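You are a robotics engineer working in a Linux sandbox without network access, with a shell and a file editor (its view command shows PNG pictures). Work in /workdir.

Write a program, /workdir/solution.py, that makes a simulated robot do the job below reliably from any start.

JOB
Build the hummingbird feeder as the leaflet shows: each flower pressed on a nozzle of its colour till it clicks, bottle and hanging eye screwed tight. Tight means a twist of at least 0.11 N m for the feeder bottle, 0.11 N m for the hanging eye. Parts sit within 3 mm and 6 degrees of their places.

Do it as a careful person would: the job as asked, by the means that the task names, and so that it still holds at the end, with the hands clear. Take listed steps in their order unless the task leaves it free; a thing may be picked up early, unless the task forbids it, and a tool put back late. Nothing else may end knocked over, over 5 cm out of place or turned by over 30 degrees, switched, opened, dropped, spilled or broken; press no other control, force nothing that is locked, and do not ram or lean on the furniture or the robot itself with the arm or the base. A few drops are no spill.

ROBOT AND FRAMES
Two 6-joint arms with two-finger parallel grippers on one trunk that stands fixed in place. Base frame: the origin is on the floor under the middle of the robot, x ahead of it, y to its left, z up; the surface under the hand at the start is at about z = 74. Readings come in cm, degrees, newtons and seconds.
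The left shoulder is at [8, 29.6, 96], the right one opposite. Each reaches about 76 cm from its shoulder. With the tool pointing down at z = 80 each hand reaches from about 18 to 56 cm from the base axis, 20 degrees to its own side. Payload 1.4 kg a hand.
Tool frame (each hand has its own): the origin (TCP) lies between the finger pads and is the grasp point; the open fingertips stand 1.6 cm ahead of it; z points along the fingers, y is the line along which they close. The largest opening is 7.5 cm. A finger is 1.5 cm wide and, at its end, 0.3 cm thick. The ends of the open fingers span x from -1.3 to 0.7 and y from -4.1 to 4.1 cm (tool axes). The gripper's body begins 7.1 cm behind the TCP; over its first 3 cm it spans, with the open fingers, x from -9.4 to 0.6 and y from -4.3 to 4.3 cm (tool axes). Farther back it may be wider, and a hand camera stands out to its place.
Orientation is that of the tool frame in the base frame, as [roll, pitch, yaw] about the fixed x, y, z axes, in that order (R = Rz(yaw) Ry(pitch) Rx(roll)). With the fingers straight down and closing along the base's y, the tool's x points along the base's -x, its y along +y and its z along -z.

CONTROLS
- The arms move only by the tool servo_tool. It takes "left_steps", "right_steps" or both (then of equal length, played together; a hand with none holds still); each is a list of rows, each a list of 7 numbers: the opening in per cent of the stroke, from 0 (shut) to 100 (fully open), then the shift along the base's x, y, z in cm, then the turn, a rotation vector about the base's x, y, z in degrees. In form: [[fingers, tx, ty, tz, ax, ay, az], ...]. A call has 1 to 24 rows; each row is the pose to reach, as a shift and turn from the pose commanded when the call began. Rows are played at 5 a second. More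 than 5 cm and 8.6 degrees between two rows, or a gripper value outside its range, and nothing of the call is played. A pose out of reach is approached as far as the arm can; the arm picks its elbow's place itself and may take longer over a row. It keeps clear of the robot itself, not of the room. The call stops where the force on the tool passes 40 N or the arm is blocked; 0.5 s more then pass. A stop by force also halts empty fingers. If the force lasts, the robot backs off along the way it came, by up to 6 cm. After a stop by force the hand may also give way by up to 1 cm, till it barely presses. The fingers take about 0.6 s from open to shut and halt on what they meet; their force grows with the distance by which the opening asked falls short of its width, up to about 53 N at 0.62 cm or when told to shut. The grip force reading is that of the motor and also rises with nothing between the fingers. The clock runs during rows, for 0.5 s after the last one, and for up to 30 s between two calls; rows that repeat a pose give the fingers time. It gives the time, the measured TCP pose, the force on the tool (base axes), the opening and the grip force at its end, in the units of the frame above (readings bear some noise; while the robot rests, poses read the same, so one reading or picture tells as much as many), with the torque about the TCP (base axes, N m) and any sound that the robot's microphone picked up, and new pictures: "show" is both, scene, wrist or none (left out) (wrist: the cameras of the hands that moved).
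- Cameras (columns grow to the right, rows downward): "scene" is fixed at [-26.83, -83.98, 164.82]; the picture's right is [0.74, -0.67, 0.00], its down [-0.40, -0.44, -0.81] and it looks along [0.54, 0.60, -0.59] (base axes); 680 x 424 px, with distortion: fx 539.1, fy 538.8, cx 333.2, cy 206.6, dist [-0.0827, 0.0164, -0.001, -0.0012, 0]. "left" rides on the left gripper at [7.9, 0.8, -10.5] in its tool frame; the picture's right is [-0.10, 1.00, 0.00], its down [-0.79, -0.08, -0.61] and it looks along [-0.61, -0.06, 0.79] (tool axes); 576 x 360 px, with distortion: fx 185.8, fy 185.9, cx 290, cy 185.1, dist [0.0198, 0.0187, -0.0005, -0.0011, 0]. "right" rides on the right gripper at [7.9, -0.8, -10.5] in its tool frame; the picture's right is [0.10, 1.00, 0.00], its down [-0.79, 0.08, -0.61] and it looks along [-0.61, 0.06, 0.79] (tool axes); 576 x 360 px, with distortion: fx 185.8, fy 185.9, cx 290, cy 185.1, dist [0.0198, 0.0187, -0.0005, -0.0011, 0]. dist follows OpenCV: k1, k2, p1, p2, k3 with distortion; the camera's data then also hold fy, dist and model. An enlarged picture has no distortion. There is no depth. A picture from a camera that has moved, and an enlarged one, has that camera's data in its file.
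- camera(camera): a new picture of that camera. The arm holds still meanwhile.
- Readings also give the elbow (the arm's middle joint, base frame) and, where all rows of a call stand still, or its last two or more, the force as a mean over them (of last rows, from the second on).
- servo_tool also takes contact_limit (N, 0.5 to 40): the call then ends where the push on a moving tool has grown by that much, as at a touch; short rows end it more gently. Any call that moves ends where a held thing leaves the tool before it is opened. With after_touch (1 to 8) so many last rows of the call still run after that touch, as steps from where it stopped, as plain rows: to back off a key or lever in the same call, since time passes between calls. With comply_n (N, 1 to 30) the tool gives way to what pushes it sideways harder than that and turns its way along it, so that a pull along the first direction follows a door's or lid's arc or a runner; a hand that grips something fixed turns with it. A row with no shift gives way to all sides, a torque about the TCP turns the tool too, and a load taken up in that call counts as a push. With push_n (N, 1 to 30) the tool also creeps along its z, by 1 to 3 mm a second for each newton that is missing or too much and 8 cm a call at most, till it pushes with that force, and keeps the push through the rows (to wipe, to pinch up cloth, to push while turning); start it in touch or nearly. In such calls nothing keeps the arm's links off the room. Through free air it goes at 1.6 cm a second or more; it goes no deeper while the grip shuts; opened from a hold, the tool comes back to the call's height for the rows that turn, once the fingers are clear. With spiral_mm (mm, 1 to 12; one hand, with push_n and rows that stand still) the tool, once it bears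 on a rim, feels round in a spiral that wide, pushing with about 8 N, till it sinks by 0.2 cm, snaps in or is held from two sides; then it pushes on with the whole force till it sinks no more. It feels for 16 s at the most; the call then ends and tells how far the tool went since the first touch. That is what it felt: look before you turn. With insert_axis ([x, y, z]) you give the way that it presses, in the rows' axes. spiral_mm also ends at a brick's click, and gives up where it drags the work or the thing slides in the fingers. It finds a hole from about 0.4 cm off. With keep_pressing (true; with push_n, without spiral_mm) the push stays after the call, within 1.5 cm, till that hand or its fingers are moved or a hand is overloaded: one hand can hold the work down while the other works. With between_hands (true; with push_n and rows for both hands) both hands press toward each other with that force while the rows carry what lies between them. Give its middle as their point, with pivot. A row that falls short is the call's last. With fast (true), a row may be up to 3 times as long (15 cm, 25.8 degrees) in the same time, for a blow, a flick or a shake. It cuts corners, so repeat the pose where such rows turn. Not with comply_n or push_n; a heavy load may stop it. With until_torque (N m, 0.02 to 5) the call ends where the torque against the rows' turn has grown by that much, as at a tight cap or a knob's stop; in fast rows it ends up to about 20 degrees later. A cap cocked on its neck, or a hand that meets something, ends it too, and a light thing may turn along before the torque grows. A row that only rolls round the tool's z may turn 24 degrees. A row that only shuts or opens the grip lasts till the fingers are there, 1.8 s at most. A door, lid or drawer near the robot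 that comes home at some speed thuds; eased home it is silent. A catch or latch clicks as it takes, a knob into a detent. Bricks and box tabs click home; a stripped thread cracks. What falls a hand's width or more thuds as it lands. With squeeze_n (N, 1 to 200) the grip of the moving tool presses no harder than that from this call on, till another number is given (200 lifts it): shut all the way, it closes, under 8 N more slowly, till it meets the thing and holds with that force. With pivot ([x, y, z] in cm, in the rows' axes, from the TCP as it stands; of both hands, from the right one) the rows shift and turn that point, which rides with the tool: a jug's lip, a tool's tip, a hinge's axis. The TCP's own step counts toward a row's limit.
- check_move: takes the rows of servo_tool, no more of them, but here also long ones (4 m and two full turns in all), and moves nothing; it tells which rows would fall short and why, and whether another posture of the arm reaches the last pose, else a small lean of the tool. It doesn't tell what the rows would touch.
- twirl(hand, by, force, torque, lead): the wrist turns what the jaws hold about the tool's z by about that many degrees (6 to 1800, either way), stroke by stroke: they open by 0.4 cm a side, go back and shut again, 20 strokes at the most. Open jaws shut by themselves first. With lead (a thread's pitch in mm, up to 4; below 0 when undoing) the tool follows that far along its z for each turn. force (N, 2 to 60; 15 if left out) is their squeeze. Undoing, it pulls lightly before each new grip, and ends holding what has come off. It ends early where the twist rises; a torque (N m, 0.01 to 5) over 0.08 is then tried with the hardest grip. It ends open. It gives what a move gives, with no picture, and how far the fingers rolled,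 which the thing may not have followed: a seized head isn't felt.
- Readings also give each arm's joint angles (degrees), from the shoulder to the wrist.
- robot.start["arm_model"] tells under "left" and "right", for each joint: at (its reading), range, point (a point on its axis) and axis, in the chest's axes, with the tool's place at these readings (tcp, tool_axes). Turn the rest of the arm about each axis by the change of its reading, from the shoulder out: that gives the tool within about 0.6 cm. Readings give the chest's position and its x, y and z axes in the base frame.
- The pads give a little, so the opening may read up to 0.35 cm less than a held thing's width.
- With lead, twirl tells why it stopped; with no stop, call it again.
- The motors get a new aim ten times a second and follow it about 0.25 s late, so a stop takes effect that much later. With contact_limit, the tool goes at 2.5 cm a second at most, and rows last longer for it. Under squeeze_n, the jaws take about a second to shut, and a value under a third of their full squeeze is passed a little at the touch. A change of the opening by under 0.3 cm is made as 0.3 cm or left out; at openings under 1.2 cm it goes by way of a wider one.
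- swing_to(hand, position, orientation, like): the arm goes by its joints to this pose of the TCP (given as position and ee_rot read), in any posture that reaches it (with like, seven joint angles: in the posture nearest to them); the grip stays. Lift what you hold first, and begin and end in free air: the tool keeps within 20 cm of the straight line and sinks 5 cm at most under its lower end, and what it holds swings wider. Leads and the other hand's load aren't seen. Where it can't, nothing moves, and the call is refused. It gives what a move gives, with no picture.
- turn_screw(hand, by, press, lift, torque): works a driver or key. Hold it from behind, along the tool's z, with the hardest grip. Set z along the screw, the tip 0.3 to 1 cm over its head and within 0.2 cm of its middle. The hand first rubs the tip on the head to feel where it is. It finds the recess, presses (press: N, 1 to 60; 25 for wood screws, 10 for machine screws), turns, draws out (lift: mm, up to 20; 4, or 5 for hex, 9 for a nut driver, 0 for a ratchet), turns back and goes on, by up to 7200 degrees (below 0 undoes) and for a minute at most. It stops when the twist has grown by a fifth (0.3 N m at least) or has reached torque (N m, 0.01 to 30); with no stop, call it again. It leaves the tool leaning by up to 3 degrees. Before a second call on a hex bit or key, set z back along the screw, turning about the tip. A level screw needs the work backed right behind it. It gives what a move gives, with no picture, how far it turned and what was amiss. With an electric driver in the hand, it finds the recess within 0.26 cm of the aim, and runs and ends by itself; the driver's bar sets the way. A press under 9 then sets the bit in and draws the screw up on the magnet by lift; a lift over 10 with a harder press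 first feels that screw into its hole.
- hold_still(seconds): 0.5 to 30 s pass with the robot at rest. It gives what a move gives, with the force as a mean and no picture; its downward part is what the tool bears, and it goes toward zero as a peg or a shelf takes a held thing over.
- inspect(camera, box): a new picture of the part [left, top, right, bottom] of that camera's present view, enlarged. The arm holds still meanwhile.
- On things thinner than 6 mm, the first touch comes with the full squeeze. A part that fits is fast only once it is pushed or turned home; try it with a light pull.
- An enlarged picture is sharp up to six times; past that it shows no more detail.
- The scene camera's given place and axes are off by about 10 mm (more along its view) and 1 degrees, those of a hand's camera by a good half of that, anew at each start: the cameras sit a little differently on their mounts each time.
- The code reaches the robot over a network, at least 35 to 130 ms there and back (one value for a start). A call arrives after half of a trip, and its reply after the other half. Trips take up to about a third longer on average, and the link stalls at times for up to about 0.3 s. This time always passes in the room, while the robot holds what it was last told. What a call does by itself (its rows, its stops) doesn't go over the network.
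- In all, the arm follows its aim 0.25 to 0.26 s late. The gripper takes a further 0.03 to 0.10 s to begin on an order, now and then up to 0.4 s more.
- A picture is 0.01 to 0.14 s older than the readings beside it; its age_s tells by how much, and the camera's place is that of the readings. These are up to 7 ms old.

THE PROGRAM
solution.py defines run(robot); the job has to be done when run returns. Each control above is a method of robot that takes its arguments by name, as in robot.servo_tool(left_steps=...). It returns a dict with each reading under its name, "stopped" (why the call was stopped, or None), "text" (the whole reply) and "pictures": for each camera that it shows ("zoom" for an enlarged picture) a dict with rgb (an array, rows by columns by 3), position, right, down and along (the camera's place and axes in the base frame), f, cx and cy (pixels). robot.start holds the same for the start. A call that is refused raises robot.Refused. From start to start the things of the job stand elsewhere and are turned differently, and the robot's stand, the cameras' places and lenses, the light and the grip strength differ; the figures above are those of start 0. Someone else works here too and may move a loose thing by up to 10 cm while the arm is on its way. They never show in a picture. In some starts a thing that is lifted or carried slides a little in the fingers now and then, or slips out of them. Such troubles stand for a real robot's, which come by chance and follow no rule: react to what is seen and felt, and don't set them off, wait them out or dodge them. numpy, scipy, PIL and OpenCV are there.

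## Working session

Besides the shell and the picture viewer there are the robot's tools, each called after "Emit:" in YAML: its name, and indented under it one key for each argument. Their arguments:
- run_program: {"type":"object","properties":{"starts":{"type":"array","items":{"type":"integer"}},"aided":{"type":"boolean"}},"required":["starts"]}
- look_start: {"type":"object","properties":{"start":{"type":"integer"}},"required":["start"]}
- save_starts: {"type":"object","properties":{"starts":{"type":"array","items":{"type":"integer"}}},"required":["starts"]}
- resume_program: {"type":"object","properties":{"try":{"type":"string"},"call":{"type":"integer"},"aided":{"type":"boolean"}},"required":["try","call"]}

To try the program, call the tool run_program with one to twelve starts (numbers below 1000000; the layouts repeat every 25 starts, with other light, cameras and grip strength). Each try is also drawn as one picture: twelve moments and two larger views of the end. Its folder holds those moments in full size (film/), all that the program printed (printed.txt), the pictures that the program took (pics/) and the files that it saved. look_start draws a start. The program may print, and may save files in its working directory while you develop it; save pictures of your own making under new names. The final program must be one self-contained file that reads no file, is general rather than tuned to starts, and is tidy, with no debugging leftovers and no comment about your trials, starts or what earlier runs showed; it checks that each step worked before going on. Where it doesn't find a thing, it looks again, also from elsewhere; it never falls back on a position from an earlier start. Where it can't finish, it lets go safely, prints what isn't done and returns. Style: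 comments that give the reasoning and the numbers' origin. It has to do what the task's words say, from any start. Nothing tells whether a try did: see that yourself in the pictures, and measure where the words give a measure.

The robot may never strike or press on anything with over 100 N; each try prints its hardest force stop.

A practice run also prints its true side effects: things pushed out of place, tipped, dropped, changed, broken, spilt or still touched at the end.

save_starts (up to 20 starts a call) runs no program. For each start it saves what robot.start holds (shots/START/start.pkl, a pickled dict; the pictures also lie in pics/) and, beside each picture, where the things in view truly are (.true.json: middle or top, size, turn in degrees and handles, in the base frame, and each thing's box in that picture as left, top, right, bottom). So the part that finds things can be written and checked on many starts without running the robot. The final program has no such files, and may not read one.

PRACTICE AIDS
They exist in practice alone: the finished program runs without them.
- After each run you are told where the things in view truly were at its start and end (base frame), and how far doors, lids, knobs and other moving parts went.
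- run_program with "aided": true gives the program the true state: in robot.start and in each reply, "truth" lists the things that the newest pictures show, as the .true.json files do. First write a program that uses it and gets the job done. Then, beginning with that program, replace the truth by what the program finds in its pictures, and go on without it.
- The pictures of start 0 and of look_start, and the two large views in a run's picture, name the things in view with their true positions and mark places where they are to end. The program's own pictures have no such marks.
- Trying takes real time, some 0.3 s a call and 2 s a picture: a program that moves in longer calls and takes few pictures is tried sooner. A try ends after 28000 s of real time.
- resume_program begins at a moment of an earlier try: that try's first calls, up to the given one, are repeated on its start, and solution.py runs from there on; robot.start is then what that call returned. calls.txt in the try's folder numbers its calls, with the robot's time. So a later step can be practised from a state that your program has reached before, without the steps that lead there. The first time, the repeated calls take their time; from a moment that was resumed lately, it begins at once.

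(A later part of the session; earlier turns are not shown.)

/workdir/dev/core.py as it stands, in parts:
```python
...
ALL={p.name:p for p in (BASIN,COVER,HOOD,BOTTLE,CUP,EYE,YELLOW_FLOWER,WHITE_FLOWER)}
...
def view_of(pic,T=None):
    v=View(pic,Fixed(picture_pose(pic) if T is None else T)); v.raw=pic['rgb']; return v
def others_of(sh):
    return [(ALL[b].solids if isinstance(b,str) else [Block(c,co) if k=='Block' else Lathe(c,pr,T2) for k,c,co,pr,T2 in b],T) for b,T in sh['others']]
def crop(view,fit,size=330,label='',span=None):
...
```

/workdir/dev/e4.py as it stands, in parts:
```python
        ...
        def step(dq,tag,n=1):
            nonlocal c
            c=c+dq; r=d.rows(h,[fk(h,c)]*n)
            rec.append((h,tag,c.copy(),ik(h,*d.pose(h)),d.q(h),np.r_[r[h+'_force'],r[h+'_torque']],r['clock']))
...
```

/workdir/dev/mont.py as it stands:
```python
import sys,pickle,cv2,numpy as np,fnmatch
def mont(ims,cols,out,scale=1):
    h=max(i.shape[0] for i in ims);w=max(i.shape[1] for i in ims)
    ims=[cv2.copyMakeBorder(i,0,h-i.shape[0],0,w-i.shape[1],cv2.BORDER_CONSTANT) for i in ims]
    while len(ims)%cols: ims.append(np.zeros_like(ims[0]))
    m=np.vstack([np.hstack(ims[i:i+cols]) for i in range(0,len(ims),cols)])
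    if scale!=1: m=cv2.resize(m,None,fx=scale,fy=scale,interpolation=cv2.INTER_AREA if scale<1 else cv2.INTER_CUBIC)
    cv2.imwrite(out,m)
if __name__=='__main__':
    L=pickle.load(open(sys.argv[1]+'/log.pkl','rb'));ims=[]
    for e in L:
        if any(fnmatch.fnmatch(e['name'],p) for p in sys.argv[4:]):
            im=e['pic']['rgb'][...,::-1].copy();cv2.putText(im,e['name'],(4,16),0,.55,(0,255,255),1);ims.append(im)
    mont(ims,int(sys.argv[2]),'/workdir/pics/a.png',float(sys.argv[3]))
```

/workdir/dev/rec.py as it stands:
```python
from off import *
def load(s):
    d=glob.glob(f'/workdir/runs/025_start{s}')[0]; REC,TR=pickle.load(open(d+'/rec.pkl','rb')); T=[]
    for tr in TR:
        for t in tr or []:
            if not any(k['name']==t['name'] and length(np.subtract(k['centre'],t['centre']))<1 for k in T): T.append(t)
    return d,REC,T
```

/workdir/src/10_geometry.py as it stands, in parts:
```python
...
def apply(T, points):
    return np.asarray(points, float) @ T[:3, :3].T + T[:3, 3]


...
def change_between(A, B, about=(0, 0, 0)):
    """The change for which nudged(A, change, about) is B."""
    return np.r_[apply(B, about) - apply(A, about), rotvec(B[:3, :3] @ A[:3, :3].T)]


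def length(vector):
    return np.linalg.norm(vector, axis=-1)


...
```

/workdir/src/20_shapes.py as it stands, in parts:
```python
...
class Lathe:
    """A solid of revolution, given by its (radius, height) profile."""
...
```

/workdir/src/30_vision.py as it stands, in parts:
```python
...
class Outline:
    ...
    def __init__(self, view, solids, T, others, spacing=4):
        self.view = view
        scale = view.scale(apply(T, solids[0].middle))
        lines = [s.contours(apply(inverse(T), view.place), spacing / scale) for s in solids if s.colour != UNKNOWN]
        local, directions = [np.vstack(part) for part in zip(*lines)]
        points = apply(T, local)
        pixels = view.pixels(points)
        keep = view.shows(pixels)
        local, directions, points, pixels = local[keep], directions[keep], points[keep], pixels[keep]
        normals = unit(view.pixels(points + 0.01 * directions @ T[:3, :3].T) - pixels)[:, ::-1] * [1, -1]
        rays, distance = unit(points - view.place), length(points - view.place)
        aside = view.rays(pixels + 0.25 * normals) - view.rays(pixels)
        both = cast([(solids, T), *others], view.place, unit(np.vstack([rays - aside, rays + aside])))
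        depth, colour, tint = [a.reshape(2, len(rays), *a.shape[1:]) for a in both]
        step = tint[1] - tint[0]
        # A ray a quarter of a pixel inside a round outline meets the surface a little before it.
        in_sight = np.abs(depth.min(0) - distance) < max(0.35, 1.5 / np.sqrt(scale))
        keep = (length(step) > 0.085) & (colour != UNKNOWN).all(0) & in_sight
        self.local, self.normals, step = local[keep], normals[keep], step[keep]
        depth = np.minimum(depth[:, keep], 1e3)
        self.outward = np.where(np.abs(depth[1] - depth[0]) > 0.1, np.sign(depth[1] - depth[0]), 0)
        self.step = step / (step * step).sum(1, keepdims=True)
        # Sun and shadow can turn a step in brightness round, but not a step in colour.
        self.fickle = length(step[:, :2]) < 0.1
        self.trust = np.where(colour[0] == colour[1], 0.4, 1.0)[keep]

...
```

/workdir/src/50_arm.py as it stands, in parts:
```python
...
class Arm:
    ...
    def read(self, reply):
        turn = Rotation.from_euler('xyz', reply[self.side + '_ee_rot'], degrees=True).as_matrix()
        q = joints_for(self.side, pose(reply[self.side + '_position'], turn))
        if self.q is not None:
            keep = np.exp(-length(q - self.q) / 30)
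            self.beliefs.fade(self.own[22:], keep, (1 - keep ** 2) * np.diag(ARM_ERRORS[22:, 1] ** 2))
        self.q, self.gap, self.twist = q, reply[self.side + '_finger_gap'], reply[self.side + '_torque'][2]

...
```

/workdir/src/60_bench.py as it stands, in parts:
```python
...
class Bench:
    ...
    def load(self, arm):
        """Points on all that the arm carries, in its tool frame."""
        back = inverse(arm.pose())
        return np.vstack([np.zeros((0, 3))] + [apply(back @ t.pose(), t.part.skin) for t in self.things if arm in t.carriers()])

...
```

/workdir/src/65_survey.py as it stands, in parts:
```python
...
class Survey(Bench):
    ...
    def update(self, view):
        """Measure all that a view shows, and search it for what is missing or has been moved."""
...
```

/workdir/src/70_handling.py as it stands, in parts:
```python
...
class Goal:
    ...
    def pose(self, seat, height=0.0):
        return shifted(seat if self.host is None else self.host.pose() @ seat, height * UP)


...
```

```bash
cd /workdir; cat > dev/rp.py <<'E'
from core import *
import json,os
def shots(run):
    d=glob.glob(f'/workdir/runs/{run}*')[0]; S=pickle.load(open(d+'/shots.pkl','rb'))
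    files=sorted((f for f in glob.glob(d+'/pics/*.png') if not os.path.basename(f).startswith('000')),key=lambda f:int(os.path.basename(f).split('_')[0]))
    calls=[int(l.split()[0]) for l in open(d+'/calls.txt') if l.split()[-1] in('camera','inspect')]
    m=dict(zip(calls[::-1],files[::-1]))
    for s in S: s['file']=m.get(s['n']); s['run']=run
    return S
_c={}
def view_for(s):
    if _c.get('f')!=s['file']:
        p=json.load(open(s['file'][:-3]+'json')); p['rgb']=cv2.imread(s['file'])[...,::-1].copy(); _c.update(f=s['file'],v=view_of(p))
    _c['v'].T=s['C']; return _c['v']
ALL['dish']=DISH
def refit(s,**k):
    v=view_for(s); return v,Fit(v,ALL[s['name']].solids,s['about'],s['expected'],s['doubt'],others_of(s))
def show(S,cols=6,size=260):
    ims=[]
    for s in S:
        v,f=refit(s); ims.append(crop(v,f,size,f"{s['run'][-2:]} {s['n']} {s['cam'][0]} {s['quality']:.2f}>{f.quality:.2f} n{f.count} s{f.surprise:.1f}"))
    mont(ims,cols,'/workdir/pics/a.png')
E
cd dev; cat > q1.py <<'E'
from rp import *
S=[s for r in('026_start51','026_start53') for s in shots(r) if s['name'] in('white flower','hanging eye') and s['cam']!='scene' and length(apply(s['expected'],s['about'])-s['C'][:3,3])<19]
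print(len(S),np.sort([round(s['quality'],2) for s in S]))
A=sorted([s for s in S if s['name']=='white flower'],key=lambda s:s['quality'])[:12]
B=[s for s in S if s['name']!='white flower']
show(A+B[:12])
E
OMP_NUM_THREADS=1 python3 q1.py
```

```text
112 [0.05 0.1  0.18 0.22 0.23 0.23 0.24 0.3  0.3  0.31 0.34 0.35 0.36 0.36 0.41 0.42 0.44 0.44 0.44 0.47 0.47 0.47 0.47 0.48 0.48 0.49 0.49 0.5  0.5  0.51 0.52 0.52 0.52 0.53 0.54 0.55 0.56 0.56 0.56
 0.58 0.6  0.61 0.61 0.62 0.64 0.64 0.64 0.66 0.66 0.66 0.68 0.69 0.69 0.69 0.69 0.7  0.71 0.71 0.72 0.72 0.72 0.72 0.73 0.73 0.73 0.74 0.74 0.74 0.75 0.75 0.76 0.76 0.77 0.77 0.78 0.78 0.78 0.79
 0.79 0.79 0.8  0.8  0.8  0.81 0.81 0.81 0.81 0.81 0.81 0.82 0.82 0.82 0.83 0.83 0.84 0.84 0.84 0.85 0.85 0.85 0.86 0.86 0.86 0.86 0.87 0.88 0.88 0.89 0.9  0.93 0.95 0.96]
```

View /workdir/pics/a.png

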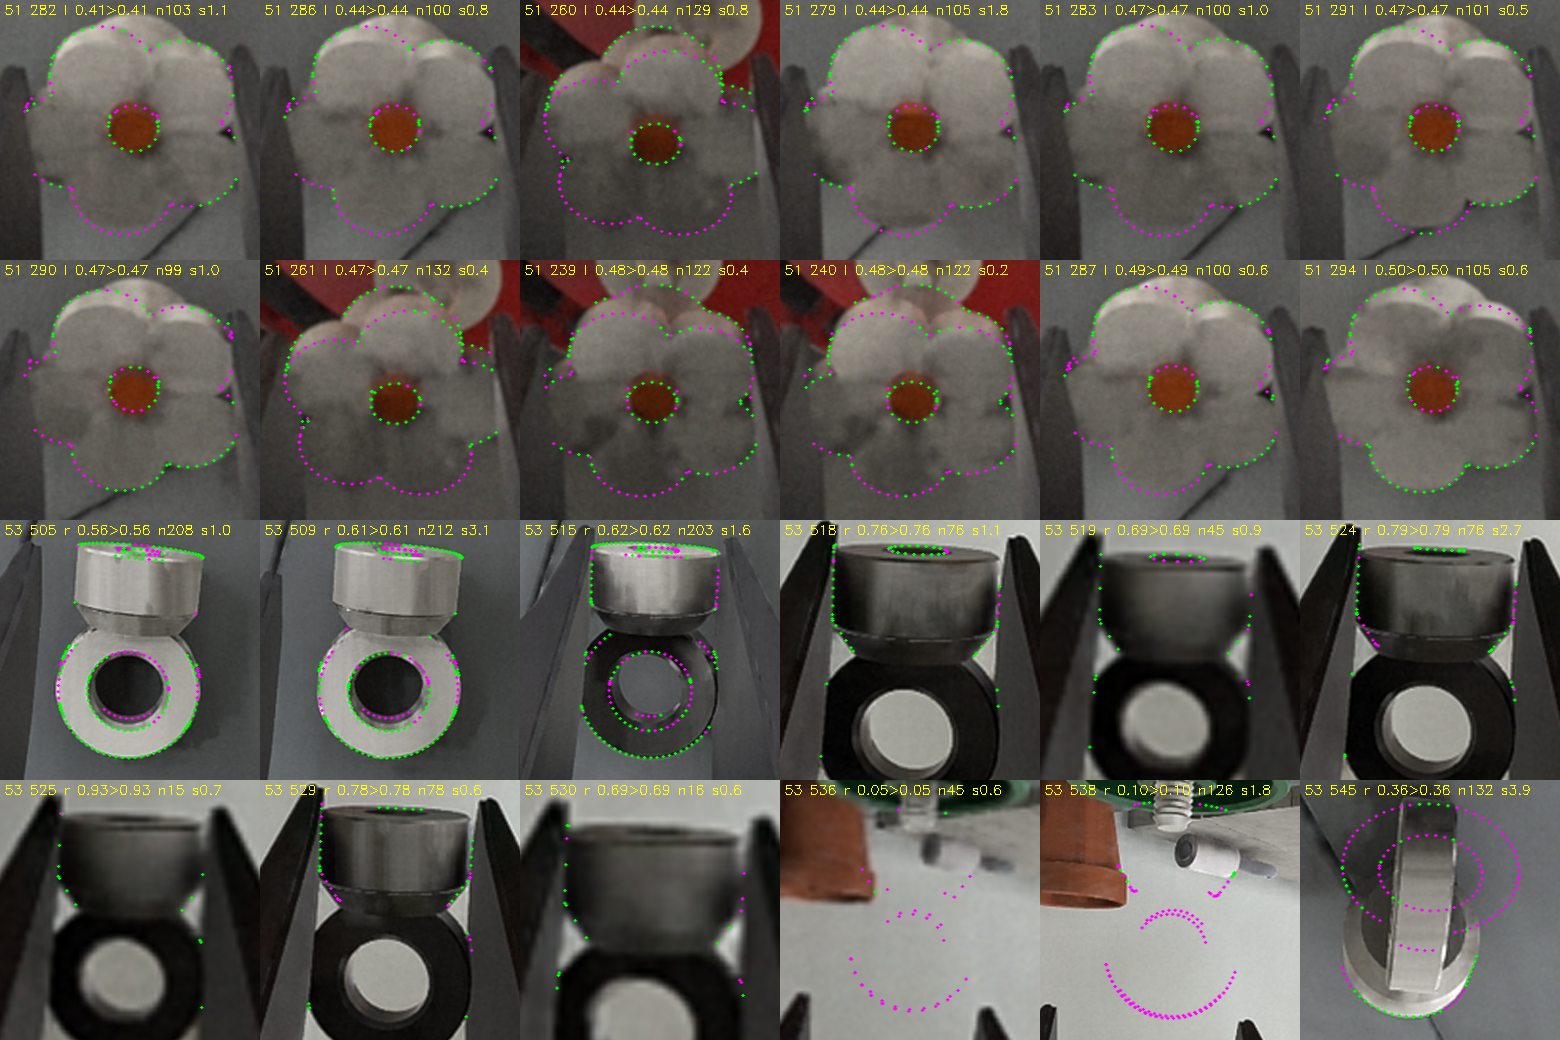

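```bash
cd /workdir; python3 - <<'E'
import re
p='src/30_vision.py'; s=open(p).read()
s=s.replace("""        step = tint[1] - tint[0]
        # A ray""","""        step = tint[1] - tint[0]
        # In shade, white plastic and bare metal may be as grey as the table, or darker; even so, their rims mostly show.
        white = np.diff((colour == WHITE) * 1.0, axis=0)[0]
        faint = (white != 0) & (length(step) < 0.12)
        step[faint] = np.outer(white[faint], [0, 0, 0.12])
        # A ray""")
s=s.replace("np.where(colour[0] == colour[1], 0.4, 1.0)[keep]","np.where((colour[0] == colour[1]) | faint, 0.4, 1.0)[keep]")
open(p,'w').write(s)
E
cd dev; cat > q1.py <<'E'
from rp import *
S=[s for r in('026_start51','026_start53') for s in shots(r) if s['name'] in('white flower','hanging eye') and s['cam']!='scene' and length(apply(s['expected'],s['about'])-s['C'][:3,3])<19]
print(np.sort([round(refit(s)[1].quality,2) for s in S]))
B=[s for s in S if s['name']!='white flower']
C=[s for s in shots('026_start53') if s['name']=='hanging eye' and s['cam']=='scene' and s['n']>515]
show(B[:12]+C[:6])
E
OMP_NUM_THREADS=1 python3 q1.py; cat s8.py
```

```text
[0.08 0.12 0.14 0.14 0.19 0.22 0.25 0.26 0.26 0.27 0.28 0.28 0.3  0.31 0.4  0.4  0.4  0.44 0.45 0.45 0.47 0.48 0.48 0.49 0.5  0.51 0.52 0.53 0.53 0.54 0.55 0.55 0.55 0.57 0.57 0.58 0.58 0.58 0.59
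 0.59 0.59 0.59 0.59 0.6  0.6  0.62 0.62 0.65 0.66 0.67 0.67 0.67 0.68 0.68 0.69 0.69 0.69 0.7  0.71 0.71 0.71 0.72 0.72 0.72 0.72 0.72 0.72 0.73 0.73 0.73 0.74 0.74 0.74 0.74 0.75 0.75 0.75 0.75
 0.76 0.76 0.76 0.76 0.76 0.76 0.76 0.76 0.77 0.77 0.78 0.78 0.79 0.79 0.79 0.79 0.79 0.8  0.8  0.8  0.84 0.84 0.84 0.85 0.85 0.85 0.86 0.87 0.87 0.87 0.88 0.9  0.95 0.96]
from rec import *
for s in map(int,sys.argv[1:]):
    d,REC,TR=load(s); job=offline(d+'/cp_cal.pkl',Survey); t0=time.time(); R={r['label']:r for r in REC}; log=[]
    for lab in [f'patch{i}' for i in range(6)]+['right2','right1','right0','right3','left2','left1','left0','left3']:
        r=R[lab]
        for a,q,g in zip(job.arms,r['q'],r['gap']):
            a.read({a.side+'_position':forward(a.side,q)[:3,3],a.side+'_ee_rot':Rotation.from_matrix(forward(a.side,q)[:3,:3]).as_euler('xyz',degrees=True),a.side+'_finger_gap':g,a.side+'_torque':[0,0,0]})
        cam={'scene':job.scene,'left':job.left.camera,'right':job.right.camera}[r['cam']]
        n=len(job.update(View(r['pic'],cam))); log.append(f'{n}/{len(job.missing())}')
    errs=[]
    for t in TR:
        c=[k for k in job.things if k.part is true_part(t) and k.known]
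        if c:
            k=min(c,key=lambda k:length(k.middle-t['centre'])); e=length(k.middle-apply(true_pose(t),k.about)); a=angle_between(k.pose()[:3,2],true_pose(t)[:3,2])
            errs.append((round(e,1),k.name,round(a)))
    print(s,round(time.time()-t0),' '.join(log),[t.name for t in job.things if not t.known],sorted(errs)[-2:],'median',sorted(errs)[6][0],'ang',max(e[2] for e in errs),[k.middle-apply(true_pose(t),k.about) for t in TR for k in (job.basin,job.hood) if k.part is true_part(t)],np.sqrt(np.diag(job.beliefs.P)[job.basin.own[:2]]),flush=True)
```

View /workdir/pics/a.png

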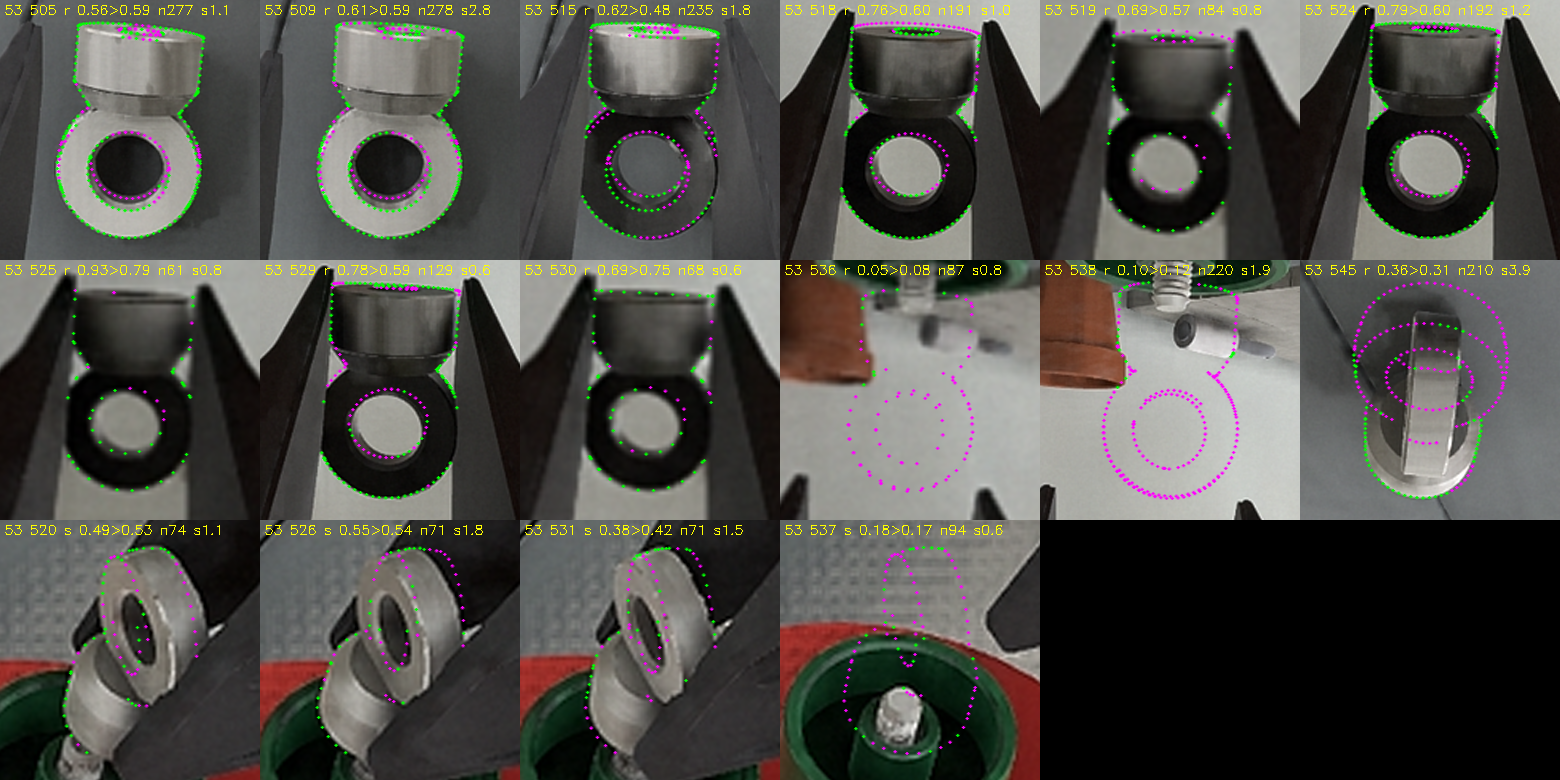

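```bash
cd /workdir/dev; cat > q1.py <<'E'
from rp import *
S=[s for s in shots('026_start53') if s['name']=='hanging eye' and s['n'] in(505,509,515,518,524,529,520,526,531)]
ims=[]
for s in S:
    v=view_for(s); f=Fit(v,EYE.solids,s['about'],s['expected'],s['doubt']+np.diag([.1,.1,.1,6,6,6])**2,others_of(s))
    f=Fit(v,EYE.solids,s['about'],f.T,np.diag([.1,.1,.1,3,3,3])**2,others_of(s))
    ch=change_between(s['expected'],f.T,s['about']); R=s['expected'][:3,:3]
    print(s['n'],s['cam'],round(f.quality,2),ch[:3],'local turn',R.T@ch[3:],'z of axes',f.T[2,:3],'exp',R[2])
    ims.append(crop(v,f,390,f"{s['n']} {f.quality:.2f}"))
mont(ims[:8],4,'/workdir/pics/a.png')
E
OMP_NUM_THREADS=1 python3 q1.py; grep -a "hanging eye true\|hanging eye" ../runs/026_start53/log.txt | grep true
```

```text
505 right 0.59 [ 0.01 -0.15 -0.07] local turn [ 0.48  1.65 -0.09] z of axes [-0.95 -0.01 -0.31] exp [-0.96 -0.   -0.29]
509 right 0.62 [-0.05  0.22 -0.08] local turn [ 0.07  2.33 -0.5 ] z of axes [-0.95 -0.01 -0.33] exp [-0.96 -0.   -0.29]
515 right 0.71 [-0.03  0.16  0.  ] local turn [ -1.99 -13.62  -3.34] z of axes [-1.   -0.05 -0.06] exp [-0.96 -0.   -0.29]
518 right 0.55 [ 0.05  0.06 -0.01] local turn [-0.88 -5.95  6.23] z of axes [ 0.12 -0.02  0.99] exp [0.02 0.   1.  ]
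520 scene 0.75 [ 0.01 -0.07  0.05] local turn [-1.35 -1.83  8.15] z of axes [ 0.01 -0.02  1.  ] exp [-0.02  0.    1.  ]
524 right 0.7 [0.11 0.12 0.1 ] local turn [ -0.24 -13.    -4.74] z of axes [ 0.22 -0.01  0.98] exp [-0.01 -0.01  1.  ]
526 scene 0.79 [ 0.01 -0.07  0.02] local turn [-1.96  4.75 11.31] z of axes [ 0.03 -0.04  1.  ] exp [0.11 0.   0.99]
529 right 0.65 [0.09 0.12 0.06] local turn [-1.2  -5.12 -6.87] z of axes [ 0.09 -0.03  1.  ] exp [-0.01 -0.02  1.  ]
531 scene 0.79 [ 0.05 -0.02  0.03] local turn [-1.36  5.43 10.3 ] z of axes [-0.09 -0.04  0.99] exp [ 0.01 -0.03  1.  ]
    hanging eye true [43.4, -23.2, 74.9] 13.0 106 err [-1.22 -0.11 -0.01] axis 1.0
```

View /workdir/pics/a.png

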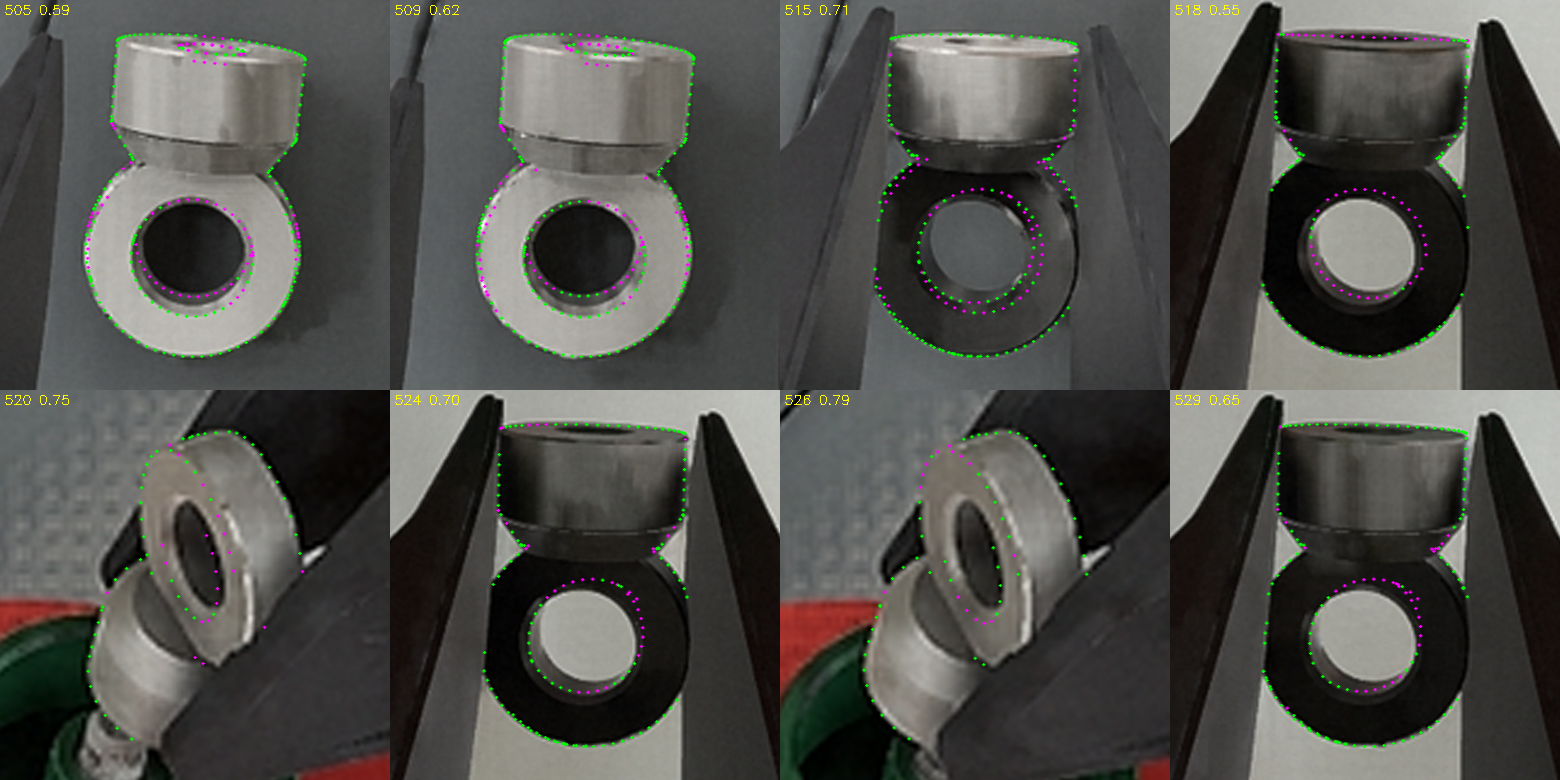

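```bash
cd /workdir/dev; cat > q2.py <<'E'
from rp import *
S=[s for s in shots('026_start53') if s['name']=='hanging eye' and s['n'] in(505,509,515,518,524,529,520,526,531,545)]
V=[]
for s in S:
    _c.clear(); V.append(view_for(s))
def model(p):
    ro,ri,h,co,ci,m,zc,nr,nh,cr,ch,hr=p
    ring=[(ri+ci,-h),(ro-co,-h),(ro,-m),(ro,m),(ro-co,h),(ri+ci,h),(ri,m),(ri,-m),(ri+ci,-h)]
    return [Lathe(WHITE,[(hr,0),(nr,0),(nr,nh),(cr,ch),(0,ch)]),Lathe(DARK,[(0,0),(hr,0)]),Lathe(WHITE,ring,pose([0,0,zc],ry(90)))]
p=np.array([1.41,.69,.43,.06,.06,.25,2.67,1.2,1.04,.9,1.48,.42])
D=np.diag([.1,.1,.1,4,4,4])**2; O=[others_of(s) for s in S]
T=[]
for s,v,o in zip(S,V,O):
    E=s['expected']@pose(R=rz(90)) if s['n']==545 else s['expected']
    f=max((Fit(v,model(p),s['about'],E@pose(s['about'])@pose(R=ry(a)@rz(b))@pose(-s['about']),s['doubt']+D,o) for a in(-8,0,8) for b in (-8,0,8)),key=lambda f:f.quality); T.append(f.T)
def score(p,keep=False):
    F=[Fit(v,model(p),s['about'],t,D,o,t) for s,v,o,t in zip(S,V,O,T)]
    if keep: T[:]=[f.T for f in F]; return F
    return np.mean([f.quality for f in F])
for it in range(2):
    for j in range(len(p)):
        if j==7: continue
        d=.08 if j==5 else .03; c=[score(p+d*k*np.eye(len(p))[j]) for k in(-1,0,1)]
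        if max(c)>c[1]+.003: p[j]+=d*(np.argmax(c)-1)
    F=score(p,True); print(p,[round(f.quality,2) for f in F],flush=True)
for s,f in zip(S,F): print(s['n'],f.T[2,:3],change_between(s['expected'],f.T)[:3])
mont([crop(v,f,312,f"{s['n']} {f.quality:.2f}") for s,v,f in zip(S,V,F)],5,'/workdir/pics/a.png')
E
OMP_NUM_THREADS=1 python3 q2.py
```

```text
Traceback (most recent call last):
  File "/workdir/dev/q2.py", line 5, in <module>
    _c.clear(); V.append(view_for(s))
    ^^
NameError: name '_c' is not defined
```

View /workdir/pics/a.png

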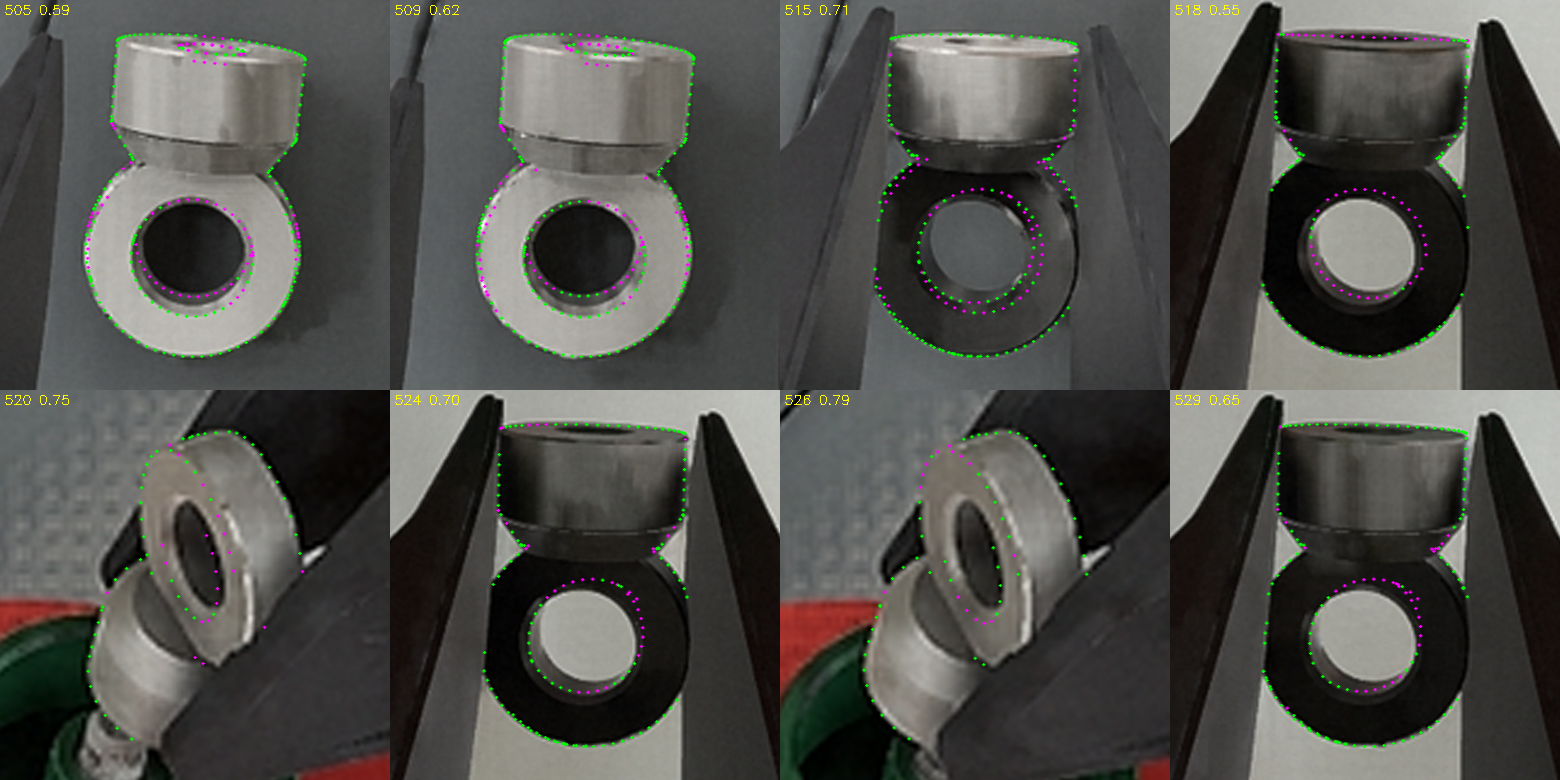

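```bash
cd /workdir/dev; sed -i 's/_c.clear(); //' q2.py; OMP_NUM_THREADS=1 python3 q2.py
```

```text
[1.41 0.69 0.4  0.03 0.03 0.33 2.67 1.2  1.04 0.93 1.48 0.39] [np.float64(0.74), np.float64(0.76), np.float64(0.74), np.float64(0.81), np.float64(0.86), np.float64(0.82), np.float64(0.88), np.float64(0.76), np.float64(0.84), np.float64(0.73)]
[1.41 0.69 0.4  0.03 0.03 0.33 2.67 1.2  1.04 0.93 1.48 0.39] [np.float64(0.72), np.float64(0.76), np.float64(0.77), np.float64(0.82), np.float64(0.85), np.float64(0.81), np.float64(0.87), np.float64(0.75), np.float64(0.83), np.float64(0.69)]
505 [-0.95  0.02 -0.3 ] [ 0.03 -0.14 -0.1 ]
509 [-0.95  0.   -0.33] [-0.03  0.21 -0.04]
515 [-0.98  0.19 -0.06] [-0.14  0.23 -0.54]
518 [ 0.03 -0.    1.  ] [0.11 0.09 0.01]
520 [ 0.01 -0.03  1.  ] [ 0.1  -0.07  0.01]
524 [ 0.05 -0.02  1.  ] [0.16 0.15 0.08]
526 [ 0.03 -0.04  1.  ] [-0.03 -0.27 -0.02]
529 [-0.08 -0.02  1.  ] [ 0.01 -0.01  0.07]
531 [-0.09 -0.05  0.99] [-0.02 -0.21  0.03]
545 [-0.01  1.   -0.06] [ 0.5  -0.1  -0.63]
```

```bash
cd /workdir; grep -ah "servo_tool None {'[lr]\|servo_tool [a-z]" runs/02[0-8]*/log.txt | cut -c1-260 | sed 's/^ *\[[0-9]*\] //; s/[0-9.]\+/N/g' | sort | uniq -c | sort -rn | head -12
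```

```text
      3 servo_tool None {'left hand out of reach, approached as far as the arm can': "row N (row N: the arm would meet the robot's body; short by N cm and N degrees)"}
      2 servo_tool None {'left hand out of reach, approached as far as the arm can': 'row N (row N: joint N at its end (N is at the shoulder); short by N cm and N degrees)'}
      2 servo_tool None {'left hand out of reach, approached as far as the arm can': "row N (row N: the arm can't take that pose from this posture; short by N cm and N degrees)"}
      1 servo_tool None {'right hand out of reach, approached as far as the arm can': 'row N (row N: joint N at its end (N is at the shoulder); short by N cm and N degrees)'}
```

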